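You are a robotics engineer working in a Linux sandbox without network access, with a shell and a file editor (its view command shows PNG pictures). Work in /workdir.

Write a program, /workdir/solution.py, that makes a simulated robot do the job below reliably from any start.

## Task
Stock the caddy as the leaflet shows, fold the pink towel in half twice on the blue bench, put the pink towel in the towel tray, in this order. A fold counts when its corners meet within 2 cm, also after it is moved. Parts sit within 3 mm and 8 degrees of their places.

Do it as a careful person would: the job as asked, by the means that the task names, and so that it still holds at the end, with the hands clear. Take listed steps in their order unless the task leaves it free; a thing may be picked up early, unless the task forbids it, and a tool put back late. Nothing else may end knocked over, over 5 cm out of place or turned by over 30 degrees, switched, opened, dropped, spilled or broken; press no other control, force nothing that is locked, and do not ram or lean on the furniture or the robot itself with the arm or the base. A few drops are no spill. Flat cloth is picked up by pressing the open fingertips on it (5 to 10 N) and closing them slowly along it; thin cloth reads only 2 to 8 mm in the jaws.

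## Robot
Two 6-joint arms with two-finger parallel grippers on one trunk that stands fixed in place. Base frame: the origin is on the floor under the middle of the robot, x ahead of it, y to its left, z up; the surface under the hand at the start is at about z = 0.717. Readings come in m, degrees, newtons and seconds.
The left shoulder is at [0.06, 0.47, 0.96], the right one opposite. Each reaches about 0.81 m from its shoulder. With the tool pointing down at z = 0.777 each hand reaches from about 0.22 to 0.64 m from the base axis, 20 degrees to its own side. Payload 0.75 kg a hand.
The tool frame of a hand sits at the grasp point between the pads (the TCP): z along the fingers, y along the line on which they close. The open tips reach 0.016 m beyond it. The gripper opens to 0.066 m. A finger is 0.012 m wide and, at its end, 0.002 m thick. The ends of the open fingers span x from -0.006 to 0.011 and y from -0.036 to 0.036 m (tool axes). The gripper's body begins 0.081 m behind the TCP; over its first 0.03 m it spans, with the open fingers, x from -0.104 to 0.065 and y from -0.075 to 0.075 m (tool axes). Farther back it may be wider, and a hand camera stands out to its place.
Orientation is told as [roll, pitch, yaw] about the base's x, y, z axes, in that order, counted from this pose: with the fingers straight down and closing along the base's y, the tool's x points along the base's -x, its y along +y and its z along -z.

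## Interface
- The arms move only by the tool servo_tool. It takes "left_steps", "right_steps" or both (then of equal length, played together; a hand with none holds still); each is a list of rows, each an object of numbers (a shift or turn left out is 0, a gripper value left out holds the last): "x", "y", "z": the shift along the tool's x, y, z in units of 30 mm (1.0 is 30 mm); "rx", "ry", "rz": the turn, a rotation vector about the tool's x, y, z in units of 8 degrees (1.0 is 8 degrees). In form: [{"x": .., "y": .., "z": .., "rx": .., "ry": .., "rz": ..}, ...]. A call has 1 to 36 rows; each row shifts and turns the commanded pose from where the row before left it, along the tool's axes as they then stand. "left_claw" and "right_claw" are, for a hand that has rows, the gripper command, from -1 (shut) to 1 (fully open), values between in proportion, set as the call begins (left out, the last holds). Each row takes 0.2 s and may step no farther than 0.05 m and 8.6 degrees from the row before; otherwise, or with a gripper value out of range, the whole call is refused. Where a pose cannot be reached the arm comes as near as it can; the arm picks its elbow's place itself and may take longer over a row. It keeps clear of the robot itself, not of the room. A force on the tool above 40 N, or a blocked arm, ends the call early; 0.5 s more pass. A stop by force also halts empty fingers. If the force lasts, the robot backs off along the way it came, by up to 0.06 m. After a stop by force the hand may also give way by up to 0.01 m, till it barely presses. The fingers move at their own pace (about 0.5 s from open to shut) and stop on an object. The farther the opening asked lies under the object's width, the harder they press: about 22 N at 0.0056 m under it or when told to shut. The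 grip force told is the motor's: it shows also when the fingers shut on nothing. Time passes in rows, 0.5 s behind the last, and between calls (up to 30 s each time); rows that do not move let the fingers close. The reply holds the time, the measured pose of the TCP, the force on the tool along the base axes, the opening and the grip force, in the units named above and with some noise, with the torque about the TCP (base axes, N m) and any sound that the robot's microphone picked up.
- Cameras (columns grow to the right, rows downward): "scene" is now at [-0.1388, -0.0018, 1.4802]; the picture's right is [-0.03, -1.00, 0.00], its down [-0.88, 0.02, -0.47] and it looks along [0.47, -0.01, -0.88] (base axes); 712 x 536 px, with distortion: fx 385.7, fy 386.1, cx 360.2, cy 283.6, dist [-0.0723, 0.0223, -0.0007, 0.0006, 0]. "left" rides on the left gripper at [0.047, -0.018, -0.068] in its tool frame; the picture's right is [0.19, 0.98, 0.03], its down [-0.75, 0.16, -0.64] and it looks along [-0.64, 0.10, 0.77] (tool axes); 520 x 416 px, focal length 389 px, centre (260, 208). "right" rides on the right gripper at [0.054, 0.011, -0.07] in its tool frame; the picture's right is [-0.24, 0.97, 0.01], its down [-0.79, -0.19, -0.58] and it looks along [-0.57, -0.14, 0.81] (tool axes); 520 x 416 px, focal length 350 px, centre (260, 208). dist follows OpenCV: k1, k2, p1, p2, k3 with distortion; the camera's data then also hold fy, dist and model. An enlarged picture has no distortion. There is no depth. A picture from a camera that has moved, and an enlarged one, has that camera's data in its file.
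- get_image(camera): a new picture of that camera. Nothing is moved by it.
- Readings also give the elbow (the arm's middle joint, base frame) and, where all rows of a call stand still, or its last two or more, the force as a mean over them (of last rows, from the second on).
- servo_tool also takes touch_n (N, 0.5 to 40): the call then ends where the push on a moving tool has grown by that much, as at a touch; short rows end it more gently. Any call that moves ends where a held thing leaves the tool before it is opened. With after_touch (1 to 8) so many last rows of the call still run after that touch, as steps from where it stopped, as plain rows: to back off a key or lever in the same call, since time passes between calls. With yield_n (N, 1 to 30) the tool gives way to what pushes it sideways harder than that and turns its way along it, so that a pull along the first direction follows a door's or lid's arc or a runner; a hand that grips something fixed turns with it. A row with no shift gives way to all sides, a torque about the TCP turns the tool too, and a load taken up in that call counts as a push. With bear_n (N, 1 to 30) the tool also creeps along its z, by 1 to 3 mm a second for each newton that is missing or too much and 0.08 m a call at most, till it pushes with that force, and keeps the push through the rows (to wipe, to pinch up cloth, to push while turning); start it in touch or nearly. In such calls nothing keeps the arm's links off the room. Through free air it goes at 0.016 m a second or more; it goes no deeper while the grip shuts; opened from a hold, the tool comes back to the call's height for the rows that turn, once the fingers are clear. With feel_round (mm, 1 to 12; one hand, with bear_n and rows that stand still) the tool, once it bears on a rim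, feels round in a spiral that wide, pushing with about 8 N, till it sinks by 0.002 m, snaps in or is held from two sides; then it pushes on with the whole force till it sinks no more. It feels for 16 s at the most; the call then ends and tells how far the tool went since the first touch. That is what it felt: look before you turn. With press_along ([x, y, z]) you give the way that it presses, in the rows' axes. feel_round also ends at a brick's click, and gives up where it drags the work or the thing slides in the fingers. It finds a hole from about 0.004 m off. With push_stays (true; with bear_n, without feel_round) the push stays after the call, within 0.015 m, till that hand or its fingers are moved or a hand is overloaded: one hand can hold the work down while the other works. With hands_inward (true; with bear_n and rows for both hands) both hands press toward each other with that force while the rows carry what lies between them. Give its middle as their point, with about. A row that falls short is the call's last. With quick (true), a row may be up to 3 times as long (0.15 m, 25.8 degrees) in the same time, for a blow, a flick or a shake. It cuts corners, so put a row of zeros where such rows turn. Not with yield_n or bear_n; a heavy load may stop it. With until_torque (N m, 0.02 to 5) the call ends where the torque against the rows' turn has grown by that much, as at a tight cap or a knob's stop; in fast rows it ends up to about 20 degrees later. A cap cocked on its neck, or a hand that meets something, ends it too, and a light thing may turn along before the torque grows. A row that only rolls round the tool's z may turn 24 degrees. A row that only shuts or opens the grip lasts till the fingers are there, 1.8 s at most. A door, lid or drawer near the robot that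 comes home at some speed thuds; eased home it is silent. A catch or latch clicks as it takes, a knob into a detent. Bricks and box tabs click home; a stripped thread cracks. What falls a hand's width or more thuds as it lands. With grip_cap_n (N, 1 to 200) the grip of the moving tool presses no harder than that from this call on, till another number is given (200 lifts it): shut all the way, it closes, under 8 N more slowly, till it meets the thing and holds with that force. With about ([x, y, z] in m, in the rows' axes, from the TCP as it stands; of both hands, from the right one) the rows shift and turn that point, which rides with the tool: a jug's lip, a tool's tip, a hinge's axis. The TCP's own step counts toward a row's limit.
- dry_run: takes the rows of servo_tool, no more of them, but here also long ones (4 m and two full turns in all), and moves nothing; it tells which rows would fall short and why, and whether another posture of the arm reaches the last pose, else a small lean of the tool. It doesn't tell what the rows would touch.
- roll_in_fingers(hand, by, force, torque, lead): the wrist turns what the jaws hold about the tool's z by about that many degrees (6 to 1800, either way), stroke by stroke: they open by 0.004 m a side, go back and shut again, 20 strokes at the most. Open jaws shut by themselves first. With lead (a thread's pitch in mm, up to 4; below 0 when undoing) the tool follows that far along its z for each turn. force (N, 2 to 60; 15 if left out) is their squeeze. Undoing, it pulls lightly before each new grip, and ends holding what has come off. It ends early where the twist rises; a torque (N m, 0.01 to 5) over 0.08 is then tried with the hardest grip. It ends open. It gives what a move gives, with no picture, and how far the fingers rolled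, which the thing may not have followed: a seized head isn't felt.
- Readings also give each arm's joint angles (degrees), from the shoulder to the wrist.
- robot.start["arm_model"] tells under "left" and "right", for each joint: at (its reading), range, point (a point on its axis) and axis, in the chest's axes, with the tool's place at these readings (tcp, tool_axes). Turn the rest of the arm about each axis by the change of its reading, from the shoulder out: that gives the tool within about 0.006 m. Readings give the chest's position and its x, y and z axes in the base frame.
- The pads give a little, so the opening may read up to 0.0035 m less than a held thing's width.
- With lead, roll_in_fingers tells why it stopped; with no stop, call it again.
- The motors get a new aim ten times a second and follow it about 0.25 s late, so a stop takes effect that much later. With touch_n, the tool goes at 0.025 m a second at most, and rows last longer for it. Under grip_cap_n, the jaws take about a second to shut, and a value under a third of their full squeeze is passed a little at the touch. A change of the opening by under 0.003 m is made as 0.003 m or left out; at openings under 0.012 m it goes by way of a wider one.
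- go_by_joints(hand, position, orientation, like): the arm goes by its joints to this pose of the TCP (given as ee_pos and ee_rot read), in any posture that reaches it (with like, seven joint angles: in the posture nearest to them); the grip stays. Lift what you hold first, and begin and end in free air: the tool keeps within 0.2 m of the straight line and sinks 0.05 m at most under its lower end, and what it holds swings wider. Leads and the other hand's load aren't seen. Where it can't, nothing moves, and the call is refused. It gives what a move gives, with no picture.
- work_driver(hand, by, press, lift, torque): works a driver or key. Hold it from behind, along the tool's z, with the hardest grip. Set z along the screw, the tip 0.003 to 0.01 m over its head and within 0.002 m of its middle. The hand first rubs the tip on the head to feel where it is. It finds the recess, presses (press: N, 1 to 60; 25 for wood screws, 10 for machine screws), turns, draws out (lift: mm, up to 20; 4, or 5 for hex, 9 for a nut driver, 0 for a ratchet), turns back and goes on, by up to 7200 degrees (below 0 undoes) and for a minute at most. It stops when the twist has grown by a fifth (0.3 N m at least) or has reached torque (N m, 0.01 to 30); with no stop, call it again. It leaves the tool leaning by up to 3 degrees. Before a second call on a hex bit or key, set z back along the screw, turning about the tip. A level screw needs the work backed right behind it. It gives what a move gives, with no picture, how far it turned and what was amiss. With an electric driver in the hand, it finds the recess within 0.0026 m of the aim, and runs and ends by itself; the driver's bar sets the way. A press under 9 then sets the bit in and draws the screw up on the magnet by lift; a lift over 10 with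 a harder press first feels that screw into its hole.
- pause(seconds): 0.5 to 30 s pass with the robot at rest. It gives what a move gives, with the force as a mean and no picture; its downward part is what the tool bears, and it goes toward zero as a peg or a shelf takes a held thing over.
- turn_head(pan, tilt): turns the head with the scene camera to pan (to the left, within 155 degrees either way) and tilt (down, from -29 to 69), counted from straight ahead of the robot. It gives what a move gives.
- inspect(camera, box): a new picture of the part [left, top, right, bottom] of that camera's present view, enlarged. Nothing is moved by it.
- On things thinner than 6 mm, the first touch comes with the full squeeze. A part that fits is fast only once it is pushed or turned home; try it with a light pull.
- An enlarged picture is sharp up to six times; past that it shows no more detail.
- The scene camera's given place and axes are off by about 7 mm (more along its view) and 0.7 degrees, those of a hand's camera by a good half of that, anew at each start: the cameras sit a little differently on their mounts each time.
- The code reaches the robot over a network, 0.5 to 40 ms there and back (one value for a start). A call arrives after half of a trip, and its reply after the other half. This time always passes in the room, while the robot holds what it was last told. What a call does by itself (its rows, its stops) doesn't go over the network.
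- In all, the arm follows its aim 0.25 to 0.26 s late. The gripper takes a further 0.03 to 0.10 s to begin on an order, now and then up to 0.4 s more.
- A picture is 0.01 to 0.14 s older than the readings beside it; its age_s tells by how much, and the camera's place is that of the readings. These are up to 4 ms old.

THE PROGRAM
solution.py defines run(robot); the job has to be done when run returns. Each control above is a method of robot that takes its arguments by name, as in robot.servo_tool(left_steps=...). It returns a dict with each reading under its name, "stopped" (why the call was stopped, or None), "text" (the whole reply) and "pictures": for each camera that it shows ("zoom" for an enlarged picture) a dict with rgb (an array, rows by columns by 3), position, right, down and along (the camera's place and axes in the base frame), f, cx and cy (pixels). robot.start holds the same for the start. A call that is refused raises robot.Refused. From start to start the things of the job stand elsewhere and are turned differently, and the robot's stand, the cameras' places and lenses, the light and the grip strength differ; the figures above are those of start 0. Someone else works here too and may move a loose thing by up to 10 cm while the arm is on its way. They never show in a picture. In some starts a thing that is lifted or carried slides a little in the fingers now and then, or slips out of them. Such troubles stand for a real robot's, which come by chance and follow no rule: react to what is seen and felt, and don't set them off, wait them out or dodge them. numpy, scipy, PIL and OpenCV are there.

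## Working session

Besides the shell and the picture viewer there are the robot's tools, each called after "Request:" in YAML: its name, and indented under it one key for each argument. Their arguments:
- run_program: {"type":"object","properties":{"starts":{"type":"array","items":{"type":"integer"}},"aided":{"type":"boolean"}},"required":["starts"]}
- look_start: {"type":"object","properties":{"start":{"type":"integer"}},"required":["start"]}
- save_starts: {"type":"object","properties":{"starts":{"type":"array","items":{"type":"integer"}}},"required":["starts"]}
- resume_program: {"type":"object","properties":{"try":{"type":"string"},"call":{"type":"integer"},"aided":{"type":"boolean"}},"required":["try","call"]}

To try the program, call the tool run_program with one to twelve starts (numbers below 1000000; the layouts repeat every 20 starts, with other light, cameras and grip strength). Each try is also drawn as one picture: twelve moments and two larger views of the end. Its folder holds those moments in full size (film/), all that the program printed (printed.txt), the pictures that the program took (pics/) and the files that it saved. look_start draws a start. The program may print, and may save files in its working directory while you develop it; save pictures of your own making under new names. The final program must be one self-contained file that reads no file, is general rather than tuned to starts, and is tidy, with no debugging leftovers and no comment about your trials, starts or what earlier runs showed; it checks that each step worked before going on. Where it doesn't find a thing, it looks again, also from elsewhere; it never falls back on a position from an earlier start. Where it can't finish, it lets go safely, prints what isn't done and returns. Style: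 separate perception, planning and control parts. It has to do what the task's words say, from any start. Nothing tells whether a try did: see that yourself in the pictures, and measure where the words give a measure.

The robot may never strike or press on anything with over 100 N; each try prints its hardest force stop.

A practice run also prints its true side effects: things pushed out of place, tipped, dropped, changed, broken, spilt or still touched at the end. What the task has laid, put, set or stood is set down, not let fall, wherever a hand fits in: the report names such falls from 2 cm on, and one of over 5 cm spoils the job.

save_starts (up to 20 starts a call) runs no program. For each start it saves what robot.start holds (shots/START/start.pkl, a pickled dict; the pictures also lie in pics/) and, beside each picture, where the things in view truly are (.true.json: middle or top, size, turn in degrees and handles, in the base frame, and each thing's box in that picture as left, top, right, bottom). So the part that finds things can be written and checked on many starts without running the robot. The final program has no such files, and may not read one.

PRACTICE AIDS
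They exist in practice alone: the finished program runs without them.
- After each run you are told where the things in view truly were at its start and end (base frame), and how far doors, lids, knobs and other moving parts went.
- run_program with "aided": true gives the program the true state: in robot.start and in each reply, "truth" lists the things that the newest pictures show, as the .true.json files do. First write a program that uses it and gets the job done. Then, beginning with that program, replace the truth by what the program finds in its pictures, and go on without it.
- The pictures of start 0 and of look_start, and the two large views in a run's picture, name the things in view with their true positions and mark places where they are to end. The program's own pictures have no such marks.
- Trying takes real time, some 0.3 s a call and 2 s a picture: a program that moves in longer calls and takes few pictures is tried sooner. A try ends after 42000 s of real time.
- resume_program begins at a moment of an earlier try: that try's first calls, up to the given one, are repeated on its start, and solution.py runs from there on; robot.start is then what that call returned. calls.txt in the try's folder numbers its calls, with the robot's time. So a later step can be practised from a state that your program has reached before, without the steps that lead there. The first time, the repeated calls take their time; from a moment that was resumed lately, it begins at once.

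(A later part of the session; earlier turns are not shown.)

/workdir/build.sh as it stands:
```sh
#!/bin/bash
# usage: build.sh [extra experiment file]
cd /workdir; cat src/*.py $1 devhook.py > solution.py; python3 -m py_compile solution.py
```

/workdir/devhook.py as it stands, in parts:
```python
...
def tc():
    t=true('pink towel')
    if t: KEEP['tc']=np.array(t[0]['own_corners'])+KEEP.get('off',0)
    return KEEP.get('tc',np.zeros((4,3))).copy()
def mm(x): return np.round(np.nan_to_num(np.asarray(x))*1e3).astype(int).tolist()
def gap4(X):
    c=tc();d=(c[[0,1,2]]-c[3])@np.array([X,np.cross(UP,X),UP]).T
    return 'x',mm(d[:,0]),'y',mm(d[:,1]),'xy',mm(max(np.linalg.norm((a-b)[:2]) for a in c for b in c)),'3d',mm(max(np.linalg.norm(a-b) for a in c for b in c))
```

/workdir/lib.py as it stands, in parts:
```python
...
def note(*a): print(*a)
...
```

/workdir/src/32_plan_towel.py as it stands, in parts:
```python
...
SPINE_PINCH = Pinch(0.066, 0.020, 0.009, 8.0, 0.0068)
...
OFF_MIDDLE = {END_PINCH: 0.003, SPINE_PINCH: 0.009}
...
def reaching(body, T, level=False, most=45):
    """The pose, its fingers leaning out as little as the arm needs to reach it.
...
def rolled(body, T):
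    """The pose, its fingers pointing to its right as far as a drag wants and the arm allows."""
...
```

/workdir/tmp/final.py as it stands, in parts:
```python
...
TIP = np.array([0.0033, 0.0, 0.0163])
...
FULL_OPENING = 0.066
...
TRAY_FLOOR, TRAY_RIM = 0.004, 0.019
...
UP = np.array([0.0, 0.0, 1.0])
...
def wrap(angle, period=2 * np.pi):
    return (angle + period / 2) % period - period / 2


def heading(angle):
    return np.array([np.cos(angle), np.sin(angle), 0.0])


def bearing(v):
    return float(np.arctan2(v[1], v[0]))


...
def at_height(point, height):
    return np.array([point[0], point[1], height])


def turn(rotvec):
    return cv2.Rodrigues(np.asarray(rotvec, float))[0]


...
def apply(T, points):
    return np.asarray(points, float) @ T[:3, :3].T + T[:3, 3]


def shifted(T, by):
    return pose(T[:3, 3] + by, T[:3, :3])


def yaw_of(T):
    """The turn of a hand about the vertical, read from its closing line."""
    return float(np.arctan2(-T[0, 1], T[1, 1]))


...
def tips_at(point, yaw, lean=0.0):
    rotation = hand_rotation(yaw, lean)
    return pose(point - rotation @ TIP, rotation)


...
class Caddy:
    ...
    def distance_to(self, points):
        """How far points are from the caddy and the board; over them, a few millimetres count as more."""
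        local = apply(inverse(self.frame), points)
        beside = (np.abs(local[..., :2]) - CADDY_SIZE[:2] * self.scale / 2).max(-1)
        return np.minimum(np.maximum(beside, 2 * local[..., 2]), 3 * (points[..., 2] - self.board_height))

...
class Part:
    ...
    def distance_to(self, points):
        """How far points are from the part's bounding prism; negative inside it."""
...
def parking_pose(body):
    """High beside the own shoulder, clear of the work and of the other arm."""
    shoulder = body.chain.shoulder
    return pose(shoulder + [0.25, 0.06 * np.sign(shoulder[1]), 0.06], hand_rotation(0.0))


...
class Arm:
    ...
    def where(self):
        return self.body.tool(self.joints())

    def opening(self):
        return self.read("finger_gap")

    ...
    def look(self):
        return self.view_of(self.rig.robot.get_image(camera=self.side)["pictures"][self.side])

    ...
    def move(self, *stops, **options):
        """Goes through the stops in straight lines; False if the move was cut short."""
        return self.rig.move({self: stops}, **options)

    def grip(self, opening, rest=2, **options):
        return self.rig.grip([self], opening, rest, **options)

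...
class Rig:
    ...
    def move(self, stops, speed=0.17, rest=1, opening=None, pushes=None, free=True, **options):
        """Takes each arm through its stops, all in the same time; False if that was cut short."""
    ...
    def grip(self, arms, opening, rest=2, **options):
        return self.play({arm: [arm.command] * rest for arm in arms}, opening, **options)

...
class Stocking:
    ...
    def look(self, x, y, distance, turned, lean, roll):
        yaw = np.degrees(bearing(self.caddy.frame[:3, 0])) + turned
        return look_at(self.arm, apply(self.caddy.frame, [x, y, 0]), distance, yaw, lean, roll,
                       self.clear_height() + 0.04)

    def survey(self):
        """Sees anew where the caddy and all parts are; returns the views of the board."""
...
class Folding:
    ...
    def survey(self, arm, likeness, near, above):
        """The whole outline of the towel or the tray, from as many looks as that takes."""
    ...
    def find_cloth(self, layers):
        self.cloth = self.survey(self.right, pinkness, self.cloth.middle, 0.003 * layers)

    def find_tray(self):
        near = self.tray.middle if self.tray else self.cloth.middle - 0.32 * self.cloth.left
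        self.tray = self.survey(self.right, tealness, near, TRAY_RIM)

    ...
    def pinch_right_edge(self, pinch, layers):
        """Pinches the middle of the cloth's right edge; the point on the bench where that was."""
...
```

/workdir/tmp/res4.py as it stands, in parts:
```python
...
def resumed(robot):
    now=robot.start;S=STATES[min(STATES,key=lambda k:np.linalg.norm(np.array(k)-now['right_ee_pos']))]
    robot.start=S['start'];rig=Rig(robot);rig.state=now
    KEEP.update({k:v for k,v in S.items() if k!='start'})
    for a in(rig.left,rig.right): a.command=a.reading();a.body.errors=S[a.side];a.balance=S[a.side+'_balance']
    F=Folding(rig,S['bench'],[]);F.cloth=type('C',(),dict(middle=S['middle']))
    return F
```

```bash
cd /workdir && cat > ex25.py <<'E'

def tell(F,tag):
    c=tc();T=F.right.where();R=turn(UP*(yaw_of(T)-np.pi/2));tip=apply(T,TIP);d=(c[:3]-c[3])@R
    note("D",tag,'rim tip %4d c %4d'%(F.tray.distance_to(tip)*1e3,F.tray.distance_to(c[3])*1e3),'h',mm(tip[2]-F.bench),'c3',mm((c[3]-at_height(tip,F.bench))@R),'x',mm(d[:,0]),'y',mm(d[:,1]),'z',mm(d[2,2]),F.right.opening())
def run(robot):
    F=resumed(robot);F.left.move(parking_pose(F.left.body));F.find_cloth(4);F.find_tray();arm=F.right
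    bundle,tray=F.cloth,F.tray;note('D before',gap4(bundle.ahead))
    bundle.yaw+=np.pi/2;bundle.ahead,bundle.left=bundle.left,-bundle.ahead
    OFF_MIDDLE[SPINE_PINCH]=.015
    spine=F.pinch_right_edge(SPINE_PINCH,3);tell(F,'pinched');arm.look()
    straight = bearing(tray.middle - bundle.middle) + np.pi / 2
    yaw = straight + wrap(tray.yaw - straight, np.pi / 2)
    way = heading(yaw - np.pi / 2)
    end = at_height(tray.middle, F.bench+TRAY_FLOOR) + 0.039 * way + OFF_MIDDLE[SPINE_PINCH] * heading(yaw)
    c=at_height(bundle.middle,F.bench)
    st=[(spine + UP * 0.045, bundle.yaw)]+[(c+r*heading(a-np.pi/2)+UP*.05,a) for r,a in zip((.075,.09,.11),np.linspace(bundle.yaw,straight,4)[1:])]
    st+=[(end - 0.14 * way + UP * .056, yaw),(end - 0.08 * way + UP * .052, yaw), (end - 0.02 * way + UP * 0.042, yaw),(end + UP * 0.028, yaw)]
    stops=[rolled(arm.body,tips_at(p,y)) for p,y in st]
    for i,T in enumerate(stops): arm.move(T,speed=.05,rest=0);tell(F,i)
    arm.grip(0.05,rest=4);arm.move(reaching(arm.body,shifted(stops[-1],UP*0.1)),speed=0.06,opening=FULL_OPENING);tell(F,'laid')
    F.survey(arm, pinkness, tray.middle, 0.016)
E
./build.sh "tmp/res4.py ex25.py"
```

```text
(no output)
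```

Request:
resume_program:
  try: "074_start77"
  call: 115
  aided: true

```text
start 77: the program ran to its end; ended at 259 s after 35 calls; force stops 0; side effects: none; picture: runs/088_start77/film.png
truly, at the start (base frame, m): mouthwash beaker middle [0.453, 0.275, 0.764], turned -91.0 degrees; polish tub middle [0.444, 0.45, 0.749], turned -71.0 degrees; brushing timer middle [0.454, 0.393, 0.763], turned -136.0 degrees; microbrush tube middle [0.331, 0.305, 0.76], turned 155.0 degrees; mixing pot middle [0.299, 0.429, 0.746], turned 151.0 degrees; mixing pot middle [0.314, 0.346, 0.746], turned -38.0 degrees; varnish bottle middle [0.382, 0.392, 0.758], turned 13.0 degrees; varnish bottle middle [0.435, 0.355, 0.758], turned 16.0 degrees; floss dispenser middle [0.318, 0.395, 0.751], turned 21.0 degrees; pink towel middle [0.474, 0.028, 0.723], its own corners [[0.322, 0.189, 0.723], [0.315, -0.113, 0.725], [0.618, -0.126, 0.723], [0.625, 0.176, 0.723]], 100% lying open; blue bench top [0.599, 0.021, 0.72], turned -91.0 degrees; towel tray top [0.511, -0.298, 0.724], turned -105.0 degrees; hygiene set-up board middle [0.459, 0.359, 0.724], turned -91.0 degrees; hygiene caddy middle [0.564, 0.357, 0.74], turned -91.0 degrees
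truly, at the end (base frame, m): mouthwash beaker middle [0.453, 0.275, 0.764], turned -91.0 degrees; polish tub middle [0.444, 0.45, 0.749], turned -71.0 degrees; brushing timer middle [0.454, 0.393, 0.763], turned -136.0 degrees; microbrush tube middle [0.331, 0.305, 0.76], turned 155.0 degrees; mixing pot middle [0.299, 0.429, 0.746], turned 151.0 degrees; mixing pot middle [0.314, 0.346, 0.746], turned -38.0 degrees; varnish bottle middle [0.382, 0.392, 0.758], turned 13.0 degrees; varnish bottle middle [0.435, 0.355, 0.758], turned 16.0 degrees; floss dispenser middle [0.318, 0.395, 0.751], turned 21.0 degrees; pink towel middle [0.512, -0.299, 0.738], its own corners [[0.551, -0.382, 0.727], [0.553, -0.399, 0.727], [0.541, -0.39, 0.737], [0.584, -0.338, 0.727]], 28% lying open; blue bench top [0.599, 0.021, 0.72], turned -91.0 degrees; towel tray top [0.511, -0.298, 0.724], turned -105.0 degrees; towel tray middle [0.511, -0.298, 0.73], turned -105.0 degrees; hygiene set-up board middle [0.459, 0.359, 0.724], turned -91.0 degrees; hygiene caddy middle [0.564, 0.357, 0.74], turned -91.0 degrees; caddy leaflet middle [0.786, -0.072, 0.854], turned -96.0 degrees
```

Request:
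resume_program:
  try: "074_start1005"
  call: 114
  aided: true

```text
start 1005: the program ran to its end; ended at 263 s after 39 calls; force stops 0; side effects: none; picture: runs/089_start1005/film.png
truly, at the start (base frame, m): mouthwash beaker middle [0.453, 0.24, 0.76], turned -85.0 degrees; polish tub middle [0.418, 0.412, 0.745], turned -119.0 degrees; brushing timer middle [0.437, 0.32, 0.759], turned 80.0 degrees; microbrush tube middle [0.391, 0.357, 0.756], turned -25.0 degrees; mixing pot middle [0.288, 0.381, 0.742], turned -98.0 degrees; mixing pot middle [0.297, 0.254, 0.742], turned -36.0 degrees; varnish bottle middle [0.339, 0.348, 0.754], turned -135.0 degrees; varnish bottle middle [0.38, 0.234, 0.754], turned -85.0 degrees; floss dispenser middle [0.309, 0.32, 0.747], turned 110.0 degrees; pink towel middle [0.499, -0.012, 0.717], its own corners [[0.331, 0.134, 0.717], [0.353, -0.168, 0.718], [0.656, -0.152, 0.717], [0.635, 0.15, 0.717]], 100% lying open; blue bench top [0.623, -0.007, 0.714], turned -85.0 degrees; towel tray top [0.6, -0.324, 0.718], turned -119.0 degrees; hygiene set-up board middle [0.452, 0.316, 0.719], turned -85.0 degrees; hygiene caddy middle [0.566, 0.325, 0.735], turned -85.0 degrees
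truly, at the end (base frame, m): mouthwash beaker middle [0.453, 0.24, 0.76], turned -85.0 degrees; brushing timer middle [0.437, 0.32, 0.759], turned 80.0 degrees; microbrush tube middle [0.391, 0.357, 0.756], turned -25.0 degrees; mixing pot middle [0.288, 0.381, 0.742], turned -98.0 degrees; mixing pot middle [0.297, 0.254, 0.742], turned -36.0 degrees; varnish bottle middle [0.339, 0.348, 0.754], turned -135.0 degrees; varnish bottle middle [0.38, 0.234, 0.754], turned -85.0 degrees; floss dispenser middle [0.309, 0.32, 0.747], turned 110.0 degrees; pink towel middle [0.602, -0.305, 0.731], its own corners [[0.7, -0.317, 0.721], [0.712, -0.305, 0.725], [0.698, -0.322, 0.733], [0.639, -0.223, 0.721]], 27% lying open; blue bench top [0.623, -0.007, 0.714], turned -85.0 degrees; towel tray top [0.6, -0.324, 0.718], turned -119.0 degrees; towel tray middle [0.6, -0.324, 0.724], turned -119.0 degrees; hygiene set-up board middle [0.452, 0.316, 0.719], turned -85.0 degrees; hygiene caddy middle [0.566, 0.325, 0.735], turned -85.0 degrees
```

```bash
cd /workdir; grep -h "\] D \|EXC\|!!" runs/088*/out.txt runs/089*/out.txt | cut -d' ' -f4- | cut -c1-200; for r in 088 089; do ls runs/$r*/pics/*.png | xargs -n1 basename | tr '\n' ' '; done
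```

```text
before ('x', [1, 3, 4], 'y', [10, 15, 5], 'xy', 16, '3d', 19)
pinched rim tip  156 c  207 h 23 c3 [50, 52, 2] x [-28, -18, -52] y [-5, -1, -19] z 76 0.0097
0 rim tip  157 c  211 h 47 c3 [59, 47, 2] x [-38, -33, -96] y [-9, 0, -6] z 70 0.0095
1 rim tip  118 c  159 h 49 c3 [60, 54, 2] x [-38, -33, -96] y [-16, -8, -11] z 73 0.0092
2 rim tip   82 c  105 h 49 c3 [47, 69, 2] x [-32, -28, -84] y [-30, -22, -33] z 83 0.009
3 rim tip   45 c   42 h 53 c3 [44, 72, 2] x [-31, -27, -78] y [-33, -26, -39] z 93 0.0086
4 rim tip   -9 c   -8 h 56 c3 [-3, 64, 24] x [23, 31, 1] y [-26, -17, -29] z 83 0.0085
5 rim tip  -65 c  -31 h 55 c3 [2, 65, 6] x [16, 23, -22] y [-28, -21, -33] z 100 0.0085
6 rim tip  -95 c  -27 h 46 c3 [2, 70, 6] x [11, 15, -45] y [-34, -27, -42] z 79 0.0085
7 rim tip  -71 c  -29 h 30 c3 [-5, 67, 6] x [23, 30, -36] y [-33, -28, -30] z 57 0.0085
laid rim tip  -67 c  -27 h 128 c3 [-28, 66, 6] x [52, 68, 63] y [-17, -9, -24] z 10 0.0661
before ('x', [4, -2, -7], 'y', [4, 16, 6], 'xy', 16, '3d', 19)
pinched rim tip  144 c  160 h 21 c3 [52, 49, 1] x [-34, -22, -52] y [-23, -6, -17] z 82 0.0109
0 rim tip  133 c  154 h 49 c3 [57, 44, 1] x [-54, -76, -101] y [-12, 9, -6] z 82 0.0106
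1 rim tip   86 c   92 h 51 c3 [63, 42, 1] x [-62, -85, -106] y [-10, 9, -2] z 86 0.0107
2 rim tip   64 c   50 h 50 c3 [60, 51, 1] x [-61, -85, -102] y [-19, 1, -12] z 88 0.0107
3 rim tip   54 c   19 h 50 c3 [38, 75, 1] x [-41, -67, -78] y [-43, -22, -33] z 85 0.0107
4 rim tip  -19 c   -2 h 56 c3 [-19, 95, 8] x [17, -16, -23] y [-64, -46, -53] z 83 0.0106
5 rim tip  -79 c  -16 h 53 c3 [-29, 90, 5] x [27, -6, -12] y [-58, -42, -50] z 82 0.0106
6 rim tip -105 c  -16 h 42 c3 [-38, 89, 5] x [36, 3, -4] y [-58, -40, -48] z 72 0.0106
7 rim tip  -87 c  -16 h 30 c3 [-43, 89, 5] x [43, 10, 2] y [-59, -39, -48] z 60 0.0106
laid rim tip  -85 c  -15 h 129 c3 [-52, 95, 5] x [99, 104, 100] y [-52, -36, -57] z 12 0.066
144_right.png 147_right.png 149_right.png 151_right.png 153_right.png 164_right.png 178_right.png 180_right.png 143_right.png 146_right.png 148_right.png 150_right.png 152_right.png 155_right.png 157_right.png 168_right.png 182_right.png 184_right.png 
```

```bash
cd /workdir && python3 mkfinal.py && wc solution.py && ls src && cat src/32_plan_towel.py
```

```text
unused ['__init__']
undefined set()
2482 lines; long: []
  2482  13643 115667 solution.py
00_head.py
05_models.py
10_geometry.py
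20_view.py
22_calib.py
24_parts.py
26_towel.py
30_plan.py
32_plan_towel.py
40_control.py
50_task.py
52_folding.py

# ======================================================================
# Planning: the folds and the way into the tray
# ======================================================================

@dataclass(frozen=True)
class Pinch:
    """How an edge of the towel is pinched up: the opening, how far inside the edge the hand stands,
    the pressed layers' height, the press in newtons, and the least gap that tells a whole hold."""
    opening: float
    inset: float
    height: float
    press: float
    least_gap: float

    @property
    def flap(self):
        """The length of cloth that is gathered between the fingers."""
        return self.inset + self.opening / 2


CORNER_PINCH = Pinch(0.050, 0.018, 0.004, 7.0, 0.002)
END_PINCH = Pinch(0.050, 0.025, 0.005, 9.0, 0.0054)
SPINE_PINCH = Pinch(0.066, 0.020, 0.009, 8.0, 0.0068)
# How far from the towel's side its corners are pinched.
CORNER_MARGIN = 0.014
# How far ahead of its middle the folded towel's right edge is pinched.
OFF_MIDDLE = {END_PINCH: 0.003, SPINE_PINCH: 0.009}
# The first fold lays its corners this far to the left, and so the upper layer a little slack: as the
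# inner layer of the second fold it has the shorter way round, and would else stand out at its ends.
LAYER_LEAD = {"left": 0.0145, "right": 0.011}
# That turns the lower layer a little, so that its far corners come to lie this much farther ahead.
CORNER_DRIFT = {"left": 0.0035, "right": -0.0015}
# The ways of the folds: how far the fingertips are short of their end, how far above the bench,
# and the hand's turn. The first fold's crease is stiff, and buckles in the second unless it leads.
FIRST_FOLD_WAY = ((0.115, 0.129), (0.055, 0.074), (0.0, 0.018))
SECOND_FOLD_WAY = ((0.105, 0.13, -0.5), (0.06, 0.082, -0.6), (0.013, 0.047, -0.35), (0.002, 0.034), (0.0, 0.028))
# The turn by which the finger that stands beyond a thick edge is brought down to the bench.
EDGE_ROLL = 0.07
# The gap between towel and tray that the fingers want, and the least at which they can begin.
ROOM_WANTED, LEAST_ROOM = 0.02, 0.008
# A tray that is in the way is nudged aside by so little that it still stands in its place.
MOST_NUDGE, MOST_NUDGE_TURN = 0.035, np.radians(21)
# The rim draws the upper layers back; fingers that point the way of the drag make up for that.
DRAG_ROLL = 0.7


def layers_of(cloth):
    """In how many layers the towel lies, told by its outline; None if it lies in no plain shape."""
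    for layers, size in ((1, (1, 1)), (2, (0.5, 1)), (4, (0.5, 0.5))):
        if np.abs(cloth.size - TOWEL_SIDE * np.array(size)).max() < 0.045 and cloth.fullness > 0.72:
            return layers
    return None


def tilted(T, rotation_vector):
    """The hand's pose, turned about its fingertips."""
    tips = apply(T, TIP)
    return pose(tips, turn(rotation_vector)) @ pose(-tips) @ T


def reaching(body, T, level=False, most=45):
    """The pose, its fingers leaning out as little as the arm needs to reach it.

    If the tips are to stay level, they lean only about their closing line."""
    axis = np.cross(heading(bearing(T[:3, 3] - body.chain.shoulder)), UP)
    if level:
        axis = T[:3, 1] * np.sign(T[:3, 1] @ axis)
    for spare, lean in product((0.05, 0.035, 0.02), np.radians(np.arange(0, most + 1, 3))):
        if body.reaches(tilted(T, axis * lean), spare):
            return tilted(T, axis * lean)
    raise Failure("a place is out of reach")


def rolled(body, T):
    """The pose, its fingers pointing to its right as far as a drag wants and the arm allows."""
    for roll, lean in product(np.linspace(DRAG_ROLL, 0.0, 8), (0.0, 0.08, 0.16)):
        hand = tilted(tilted(T, roll * T[:3, 0]), -lean * T[:3, 1])
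        if body.reaches(hand, 0.04):
            return hand
    return reaching(body, T)


def fold_way(body, end, yaw, way, stations):
    """Hand poses that bring the fingertips, station by station, to the end of a fold that goes this way."""
    def hand(short, above, turned=0.0):
        return reaching(body, tips_at(end - short * way + UP * above, yaw + turned))

    return [hand(*station) for station in stations]


def overhang(strip):
    """How far the upper layer stands out over the lower one, told by the length of the strip's open side."""
    far = strip.middle + 0.34 * strip.size[0] * strip.ahead
    length = flat_distance(*(strip.edge(far, way, 0.008) for way in (strip.left, -strip.left)))
    return np.clip(length - TOWEL_SIDE, -0.005, 0.016)


def second_fold_end(cloth, pinched, corner, gap):
    """Where the fingertips have to let go, so that the upper corners fall on the two at this corner.

    The more cloth is bunched in the jaws, and the farther the lower half has swung ahead, the
    shorter they fall."""
    margin = cloth.size[0] / 2 - OFF_MIDDLE[END_PINCH] - 0.004
    swung = (corner - pinched) @ cloth.ahead - margin
    fall = END_PINCH.flap + 0.0045 - 1.15 * gap - 0.25 * swung
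    return corner - margin * cloth.ahead - (fall + 0.7 * overhang(cloth)) * cloth.left


def opened(T, opening):
    """The pose, lifted so that neither fingertip sinks as a leaning hand opens so far."""
    return shifted(T, UP * abs(T[2, 1]) * opening / 2)


def right_side(cloth, as_far_as):
    """Points along the open towel's right side, from its near end to this share of its length."""
    return apply(cloth.frame, [[(share - 0.5) * TOWEL_SIDE, -cloth.size[1] / 2, 0]
                               for share in np.linspace(-0.05, as_far_as, 30)])


def room_beside(cloth, tray):
    """The gap between the tray and the open towel's near half, where the fingers have to work."""
    return tray.distance_to(right_side(cloth, 0.53)).min()


def nudge_clear_of(cloth, tray):
    """The least motion of the tray that makes room beside the towel, as far as the tray may be moved."""
    side = right_side(cloth, 1.0)

    def motion(shift, angle):
        return pose(tray.middle - shift * cloth.left, turn(UP * angle)) @ pose(-tray.middle)

    def merit(how):
        room = tray.distance_to(apply(inverse(motion(*how)), side)).min()
        return min(room, ROOM_WANTED + 0.01) - 0.3 * how[0] - 0.02 * abs(how[1])

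    return motion(*max(product(np.linspace(0, MOST_NUDGE, 8), np.linspace(-1, 1, 15) * MOST_NUDGE_TURN),
                       key=merit))


def way_into_tray(body, spine, bundle, tray, floor):
    """Hand poses that draw the folded towel by its spine over the rim, to lie square in the tray."""
    straight = bearing(tray.middle - bundle.middle) + np.pi / 2
    yaw = straight + wrap(tray.yaw - straight, np.pi / 2)
    way = heading(yaw - np.pi / 2)
    end = at_height(tray.middle, floor) + 0.039 * way + OFF_MIDDLE[SPINE_PINCH] * heading(yaw)
    stations = ((spine + UP * 0.052, bundle.yaw), (spine + 0.02 * way + UP * 0.058, bundle.yaw),
                (end - 0.08 * way + UP * 0.052, yaw), (end - 0.02 * way + UP * 0.042, yaw),
                (end + UP * 0.028, yaw))
    return [rolled(body, tips_at(point, turned)) for point, turned in stations]
```

```bash
cd /workdir && cat src/52_folding.py run_main.py
```

```text
# Looks at the open towel: the target beside its middle, then distance, yaw, lean and roll.
LEFT_TOWEL_LOOKS = ((0, 0, 0.42, -75, 10, 0), (-0.1, 0.1, 0.30, -10, -20, 0),
                    (0.15, 0.15, 0.30, -30, 15, 0), (-0.1, -0.1, 0.35, -60, 15, 0))
RIGHT_TOWEL_LOOKS = ((0, 0, 0.40, 10, -15, 0), (-0.1, -0.15, 0.28, -30, -20, 0),
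                     (-0.15, -0.05, 0.28, 70, -10, 0), (0.15, -0.15, 0.26, 30, 20, 0),
                     (0.1, 0.1, 0.42, 45, 20, -15), (-0.15, 0.15, 0.30, 70, 20, 0),
                     (0, 0, 0.36, 100, 5, 15), (-0.05, -0.1, 0.33, 35, -30, -10))
FULL_GRIP = 200
MOST_TOWEL_SETBACKS = 6


class Folding:
    """Folds the towel, first away from the robot with both hands, then to the left with the right
    hand, which also draws it into the tray."""

    def __init__(self, rig, bench, parts):
        self.rig, self.left, self.right = rig, rig.left, rig.right
        self.bench, self.parts = bench, parts
        self.cloth = self.tray = None
        self.nudged = False

    def run(self):
        self.measure()
        setbacks = 0
        while step := self.next_step():
            try:
                step()
                if self.next_step() == step:
                    raise Failure("the towel did not follow the hand")
            except Failure as failure:
                note("FAIL", failure)
                self.let_go()
                setbacks += 1
                if setbacks > MOST_TOWEL_SETBACKS:
                    raise
                self.find_cloth(2)
                self.find_tray()

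    def next_step(self):
        """What is to be done with the towel as it was last seen; None if it lies folded in the tray."""
        layers = layers_of(self.cloth)
        if layers is None:
            raise Failure("the towel lies crumpled")
        if layers == 4 and self.tray.distance_to(self.cloth.points).max() < 0.008:
            return None
        if layers == 1 and not self.nudged and room_beside(self.cloth, self.tray) < LEAST_ROOM:
            return self.make_room
        return {1: self.fold_away, 2: self.fold_left, 4: self.put_in_tray}[layers]

    def undone(self):
        folded = self.cloth is not None and layers_of(self.cloth) == 4
        return "the towel is not " + ("" if folded else "folded and not ") + "in the tray"

    def let_go(self):
        """Lays down what the hands still hold, and takes them out of the way."""
        low = {arm: [shifted(arm.where(), UP * min(self.bench + 0.03 - apply(arm.where(), TIP)[2], 0.0))]
               for arm in (self.left, self.right) if arm.opening() < 0.06}
        if low:
            self.rig.move(low, 0.06)
            self.rig.grip(low, 0.04, rest=3)
            self.rig.move({arm: [shifted(T, UP * 0.1)] for arm, [T] in low.items()}, 0.07, opening=FULL_OPENING)
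        self.left.move(parking_pose(self.left.body))

    def look_at(self, arm, target, *how):
        view = look_at(arm, target, *how, self.bench + 0.13)
        view.clear = view.beside(self.parts)
        return view

    def survey(self, arm, likeness, near, above):
        """The whole outline of the towel or the tray, from as many looks as that takes."""
        target, views, outline = at_height(near, self.bench + above), [], None
        elsewhere = target + 0.16 * circle(5)
        for count in range(7):
            outward = np.degrees(bearing(target - arm.body.chain.shoulder))
            views.append(self.look_at(arm, target, 0.36, outward + (-35, 30, 0)[count % 3], -22, 0))
            outline = Chart(views, target[2]).outline(likeness)
            if outline is None:
                target = elsewhere[count % 5]
            elif len(outline.unseen) > 10:
                target = outline.unseen[len(outline.unseen) // 2]
            elif count:
                break
            else:
                target = outline.middle
        if outline is None:
            raise Failure("the towel or its tray was not found")
        note("survey", len(views), mm(outline.middle), mm(outline.size), np.degrees(outline.yaw), outline.fullness)
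        return outline

    def find_cloth(self, layers):
        self.cloth = self.survey(self.right, pinkness, self.cloth.middle, 0.003 * layers)

    def find_tray(self):
        near = self.tray.middle if self.tray else self.cloth.middle - 0.32 * self.cloth.left
        self.tray = self.survey(self.right, tealness, near, TRAY_RIM)

    def measure(self):
        """Finds the towel with the left arm, and calibrates the right arm on its corners."""
        left, right, level = self.left, self.right, self.bench + 0.003
        between_arms = (left.body.chain.shoulder + right.body.chain.shoulder) / 2 + [0.4, 0.05, 0]
        for aside in (0.0, 0.025, -0.025):
            cloth = self.survey(left, pinkness, between_arms, 0.003)
            theirs = [self.look_at(left, apply(cloth.frame, [x, y + aside, 0]), *how)
                      for x, y, *how in LEFT_TOWEL_LOOKS]
            left.move(parking_pose(left.body))
            colours = bench_colour(theirs[0]), bench_colour(self.look_at(right, cloth.middle, 0.4, 40, -5, 0))
            if all(colour is not None for colour in colours):
                right.balance = right.balance * colours[0] / colours[1]
            views = [self.look_at(right, apply(cloth.frame, [x, y + aside, 0]), *how)
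                     for x, y, *how in RIGHT_TOWEL_LOOKS]
            if calibrate_on_towel(right.body, views, theirs, cloth):
                self.cloth = Chart(views, level).outline(pinkness)
                KEEP.update(left=left.body.errors, right=right.body.errors, right_balance=right.balance, bench=self.bench)
                return self.find_tray()
        raise Failure("the towel could not be measured")

    def make_room(self):
        """Takes the tray by its right wall and slides it a little away from the towel."""
        arm, tray = self.right, self.tray
        wall = at_height(tray.middle, self.bench + 0.010) - (tray.size[1] / 2 - 0.004) * tray.left
        hand = reaching(arm.body, tips_at(wall, tray.yaw))
        aside = nudge_clear_of(self.cloth, tray) @ hand
        arm.move(shifted(hand, UP * 0.08), opening=0.04)
        if not arm.lower(hand, (0.03, 0.012, 0.0)):
            raise Failure("the fingers met the tray's rim")
        arm.grip(0.0, rest=5, grip_cap_n=FULL_GRIP)
        note("wall gap", arm.opening(), mm(aside[:3, 3] - hand[:3, 3]), np.degrees(yaw_of(aside) - yaw_of(hand)), mm(room_beside(self.cloth, tray)))
        if arm.opening() < 0.001:
            raise Failure("the tray is not in the hand")
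        self.nudged = True
        arm.move(*(between(hand, aside, share) for share in np.linspace(0.1, 1, 10)), speed=0.03, free=False)
        arm.grip(0.04, rest=3)
        arm.move(shifted(aside, UP * 0.08), speed=0.08)
        arm.grip(FULL_OPENING)
        self.find_tray()
        self.find_cloth(1)
        note("room gap", mm(room_beside(self.cloth, self.tray)))

    def check_hold(self, arms, least_gap=CORNER_PINCH.least_gap):
        if any(arm.opening() < least_gap for arm in arms):
            raise Failure("the towel is not in the hand")

    def pinch(self, hands, pinch, inward=np.zeros(3)):
        """Presses the open fingertips on the cloth at these poses, and shuts them slowly along it."""
        def lifted(height):
            return {arm: [shifted(hand, UP * height)] for arm, hand in hands.items()}

        for height, speed in ((0.05, 0.12), (0.02, 0.06), (0.007, 0.03)):
            self.rig.move(lifted(height), speed, opening=pinch.opening, grip_cap_n=FULL_GRIP)
        self.rig.move(lifted(0.0), 0.03, rest=2, pushes=dict.fromkeys(hands, pinch.press))
        for _ in range(2):
            lacking = {arm: np.clip(pinch.press - arm.read("force")[2], 0.0, 4.0) for arm in hands}
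            note("press", [(arm.read("force")[2], mm(apply(arm.where(), TIP) - apply(hands[arm], TIP))) for arm in hands])
            if max(lacking.values()) < 1.0:
                break
            self.rig.play({arm: [arm.harder(lacking[arm])] * 3 for arm in hands}, None)
        pressing, step = {arm: arm.command for arm in hands}, pinch.opening / 16 * inward
        for share, steps in ((0.75, (1, 2)), (0.5, (3, 4)), (0.25, (5, 6)), (0.0, (6, 6))):
            self.rig.play({arm: [shifted(pressing[arm], n * step) for n in steps] for arm in hands},
                          share * pinch.opening)
        note("closed", [(arm.read("force")[2], mm(apply(arm.where(), TIP) - apply(hands[arm], TIP))) for arm in hands])
        hands = {arm: shifted(hand, 6 * step) for arm, hand in hands.items()}
        self.rig.move(lifted(0.015), 0.03, rest=2, opening=0.0)
        note("gap", [arm.opening() for arm in hands])
        self.check_hold(hands, pinch.least_gap)

    def carry(self, stops, speed=0.06, rest=1):
        """Takes the held cloth through the stops, one at a time."""
        for poses in zip(*stops.values()):
            for _ in range(2):
                whole = self.rig.move({arm: [T] for arm, T in zip(stops, poses)}, speed, rest)
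                self.check_hold(stops)
                if whole:
                    break

    def edge_in(self, view, layers, expected, way, band=0.012):
        """Where a view shows the towel's edge that faces this way near this point, or None."""
        expected = at_height(expected, self.bench + CLOTH_THICKNESS * layers)
        outline = Chart([view], expected[2]).outline(pinkness, expected)
        edge = outline.edge(expected, way, band) if outline else None
        return at_height(edge, self.bench) if outline and outline.shows(edge) else None

    def confirm_edge(self, view, layers, expected, way, band=0.012):
        edge = self.edge_in(view, layers, expected, way, band)
        if edge is None or flat_distance(edge, expected) > 0.018:
            raise Failure("the towel is not where it was")
        return edge

    def far_corner_offset(self, arm, expected, outward):
        """How far ahead of this point, and to its left, the corner lies that trails on the bench.

        The second is None where the hanging cloth hides it."""
        view, ahead = arm.look(), self.cloth.ahead
        edges = [(self.edge_in(view, 1, expected - along * outward, ahead), along)
                 for along in (0.025, 0.05, 0.075, 0.1)]
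        beyond = np.median([0.0] + [(edge - expected) @ ahead - 0.07 * along
                                    for edge, along in edges if edge is not None])
        side = self.edge_in(view, 1, expected + (beyond - 0.012) * ahead, outward, 0.006)
        if side is None or abs((side - expected) @ outward) > 0.025:
            return beyond, None
        return beyond, (side - expected) @ self.cloth.left + 0.001

    def fold_away(self):
        cloth, pinch = self.cloth, CORNER_PINCH
        ahead, sides = cloth.ahead, {self.left: 1, self.right: -1}
        yaws = {arm: cloth.yaw - side * np.pi / 2 for arm, side in sides.items()}
        corners = dict(zip(sides, cloth.corners))
        over = {arm: corners[arm] + 0.015 * ahead + 0.05 * side * cloth.left for arm, side in sides.items()}
        self.rig.move({arm: [tips_at(over[arm] + UP * 0.13, yaws[arm])] for arm in sides},
                      rest=4, opening=FULL_OPENING)
        points = {}
        for arm, side in sides.items():
            view, outward = arm.look(), side * cloth.left
            front = self.confirm_edge(view, 1, corners[arm] - 0.025 * outward, -ahead)
            corner = self.confirm_edge(view, 1, front + 0.025 * (ahead + outward), outward) - 0.025 * ahead
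            note("corner", mm(corner - corners[arm]), mm(corner - tc()[(1 - side) // 2]))
            points[arm] = corner + pinch.inset * ahead - CORNER_MARGIN * outward
        hands = {arm: tips_at(points[arm] + UP * pinch.height, yaws[arm]) for arm in sides}
        self.pinch(hands, pinch)
        aside = np.clip(ROOM_WANTED - room_beside(cloth, self.tray), 0.0, 0.03) * cloth.left
        lifts = aside + 0.05 * ahead + UP * 0.1, aside + 0.02 * ahead + UP * 0.21
        self.carry({arm: [shifted(hands[arm], lift) for lift in lifts] for arm in sides}, 0.08, 3)
        expected = {arm: points[arm] + aside + 0.121 * ahead + side * CORNER_MARGIN * cloth.left
                    for arm, side in sides.items()}
        offsets = {arm: self.far_corner_offset(arm, expected[arm], side * cloth.left)
                   for arm, side in sides.items()}
        seen = [left for _, left in offsets.values() if left is not None] or [-0.003]
        ends = {}
        for arm, side in sides.items():
            beyond, left = offsets[arm]
            corner = expected[arm] + beyond * ahead + (seen[0] if left is None else left) * cloth.left
            note("far", mm(beyond), left, mm((corner - tc()[(5 + side) // 2]) @ cloth.frame[:3, :3]))
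            ends[arm] = (corner + (CORNER_DRIFT[arm.side] - pinch.flap) * ahead
                         + (LAYER_LEAD[arm.side] - side * CORNER_MARGIN) * cloth.left)

        def way(*stations):
            return {arm: fold_way(arm.body, ends[arm], yaws[arm], ahead, stations) for arm in sides}

        self.carry(way(*FIRST_FOLD_WAY))
        self.rig.move(way(FIRST_FOLD_WAY[-1]), rest=4, opening=0.04)
        self.rig.move(way((0.0, 0.13)), 0.07, opening=FULL_OPENING)
        note("FOLD1", mm((tc()[[0, 1]] - tc()[[3, 2]]) @ cloth.frame[:3, :3]))
        self.left.move(parking_pose(self.left.body))
        self.find_cloth(2)

    def pinch_right_edge(self, pinch, layers):
        """Pinches the middle of the cloth's right edge; the point on the bench where that was."""
        arm, cloth = self.right, self.cloth
        expected = at_height(cloth.edge(cloth.middle + OFF_MIDDLE[pinch] * cloth.ahead, -cloth.left), self.bench)
        arm.move(reaching(arm.body, tips_at(expected - 0.06 * cloth.ahead + UP * 0.11, cloth.yaw)),
                 rest=4, opening=FULL_OPENING)
        edge = self.confirm_edge(arm.look(), layers, expected, -cloth.left, 0.03)
        note("edge", mm((edge - expected) @ cloth.left), mm((edge - tc()[2]) @ cloth.frame[:3, :3]))
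        point = edge + pinch.inset * cloth.left
        hand = tilted(tips_at(point + UP * pinch.height, cloth.yaw), EDGE_ROLL * cloth.ahead)
        gathered = 0.4 * pinch.opening * cloth.left
        hand = shifted(reaching(arm.body, shifted(hand, gathered), level=True), -gathered)
        self.pinch({arm: hand}, pinch, cloth.left)
        return point

    def trailing_corner(self, expected):
        """Where the left camera sees the far corner of the lifted strip's left end."""
        ahead, left = self.cloth.ahead, self.cloth.left
        for how in ((0.4, -70, 8, 0), (0.36, -55, 15, 0), (0.44, -85, 8, 0)):
            view = self.look_at(self.left, expected - 0.075 * ahead, *how)
            end = self.edge_in(view, 2, expected - 0.045 * ahead, left, 0.03)
            side = None if end is None else self.edge_in(view, 2, end - 0.02 * left + 0.045 * ahead, ahead)
            if side is not None:
                return side + 0.02 * left
        return expected

    def fold_left(self):
        arm, cloth = self.right, self.cloth
        point = self.pinch_right_edge(END_PINCH, 2)
        self.carry({arm: fold_way(arm.body, point, cloth.yaw, cloth.left, ((-0.04, 0.105), (0.0, 0.185)))},
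                   0.08, 3)
        far = self.trailing_corner(point + 0.145 * cloth.left + 0.075 * cloth.ahead)
        note("end", mm((far - tc()[[0, 3]]) @ cloth.left), mm((far - tc()[[0, 3]]) @ cloth.ahead), mm((tc()[3] - point) @ cloth.frame[:3, :3]))
        end = second_fold_end(cloth, point, far, arm.opening())

        def way(*stations):
            return fold_way(arm.body, end, cloth.yaw, cloth.left, stations)

        self.carry({arm: way(*SECOND_FOLD_WAY)})
        # The finger behind the gathered end stays in its place, so that the end can only fall forward.
        half, whole, *away = way((-0.0145, 0.028), (-0.029, 0.028), (-0.06, 0.036), (-0.07, 0.12))
        for hand, opening in ((half, 0.037), (whole, FULL_OPENING)):
            arm.move(opened(hand, opening), speed=0.04, rest=0, opening=opening)
        arm.move(*(opened(hand, FULL_OPENING) for hand in away), speed=0.05)
        note("FOLD2", gap4(cloth.ahead))
        self.left.move(parking_pose(self.left.body))
        self.find_cloth(4)

    def put_in_tray(self):
        arm = self.right
        self.find_tray()
        point = self.pinch_right_edge(SPINE_PINCH, 3)
        stops = way_into_tray(arm.body, point, self.cloth, self.tray, self.bench + TRAY_FLOOR)
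        self.carry({arm: stops}, 0.05)
        arm.grip(0.05, rest=4)
        arm.move(reaching(arm.body, shifted(stops[-1], UP * 0.1)), speed=0.06, opening=FULL_OPENING)
        note("LAID", gap4(heading(yaw_of(stops[-1]))))
        self.cloth = self.survey(arm, pinkness, self.tray.middle, 0.016)
        note("in tray", mm(apply(inverse(pose(self.tray.middle, turn(UP * yaw_of(stops[-1])))), self.cloth.middle)), mm(self.tray.distance_to(self.cloth.points).max()))



def run(robot):
    rig = Rig(robot)
    job = stocking = Stocking(rig.left)
    try:
        rig.right.move(parking_pose(rig.right.body))
        stocking.run()
        job = Folding(rig, stocking.caddy.board_height - BOARD_THICKNESS, stocking.parts())
        job.run()
    except Failure as failure:
        print(f"Stopped because {failure}: {job.undone()}.")
    with suppress(Failure):
        rig.move({arm: [parking_pose(arm.body)] for arm in (rig.left, rig.right)}, opening=FULL_OPENING)
```

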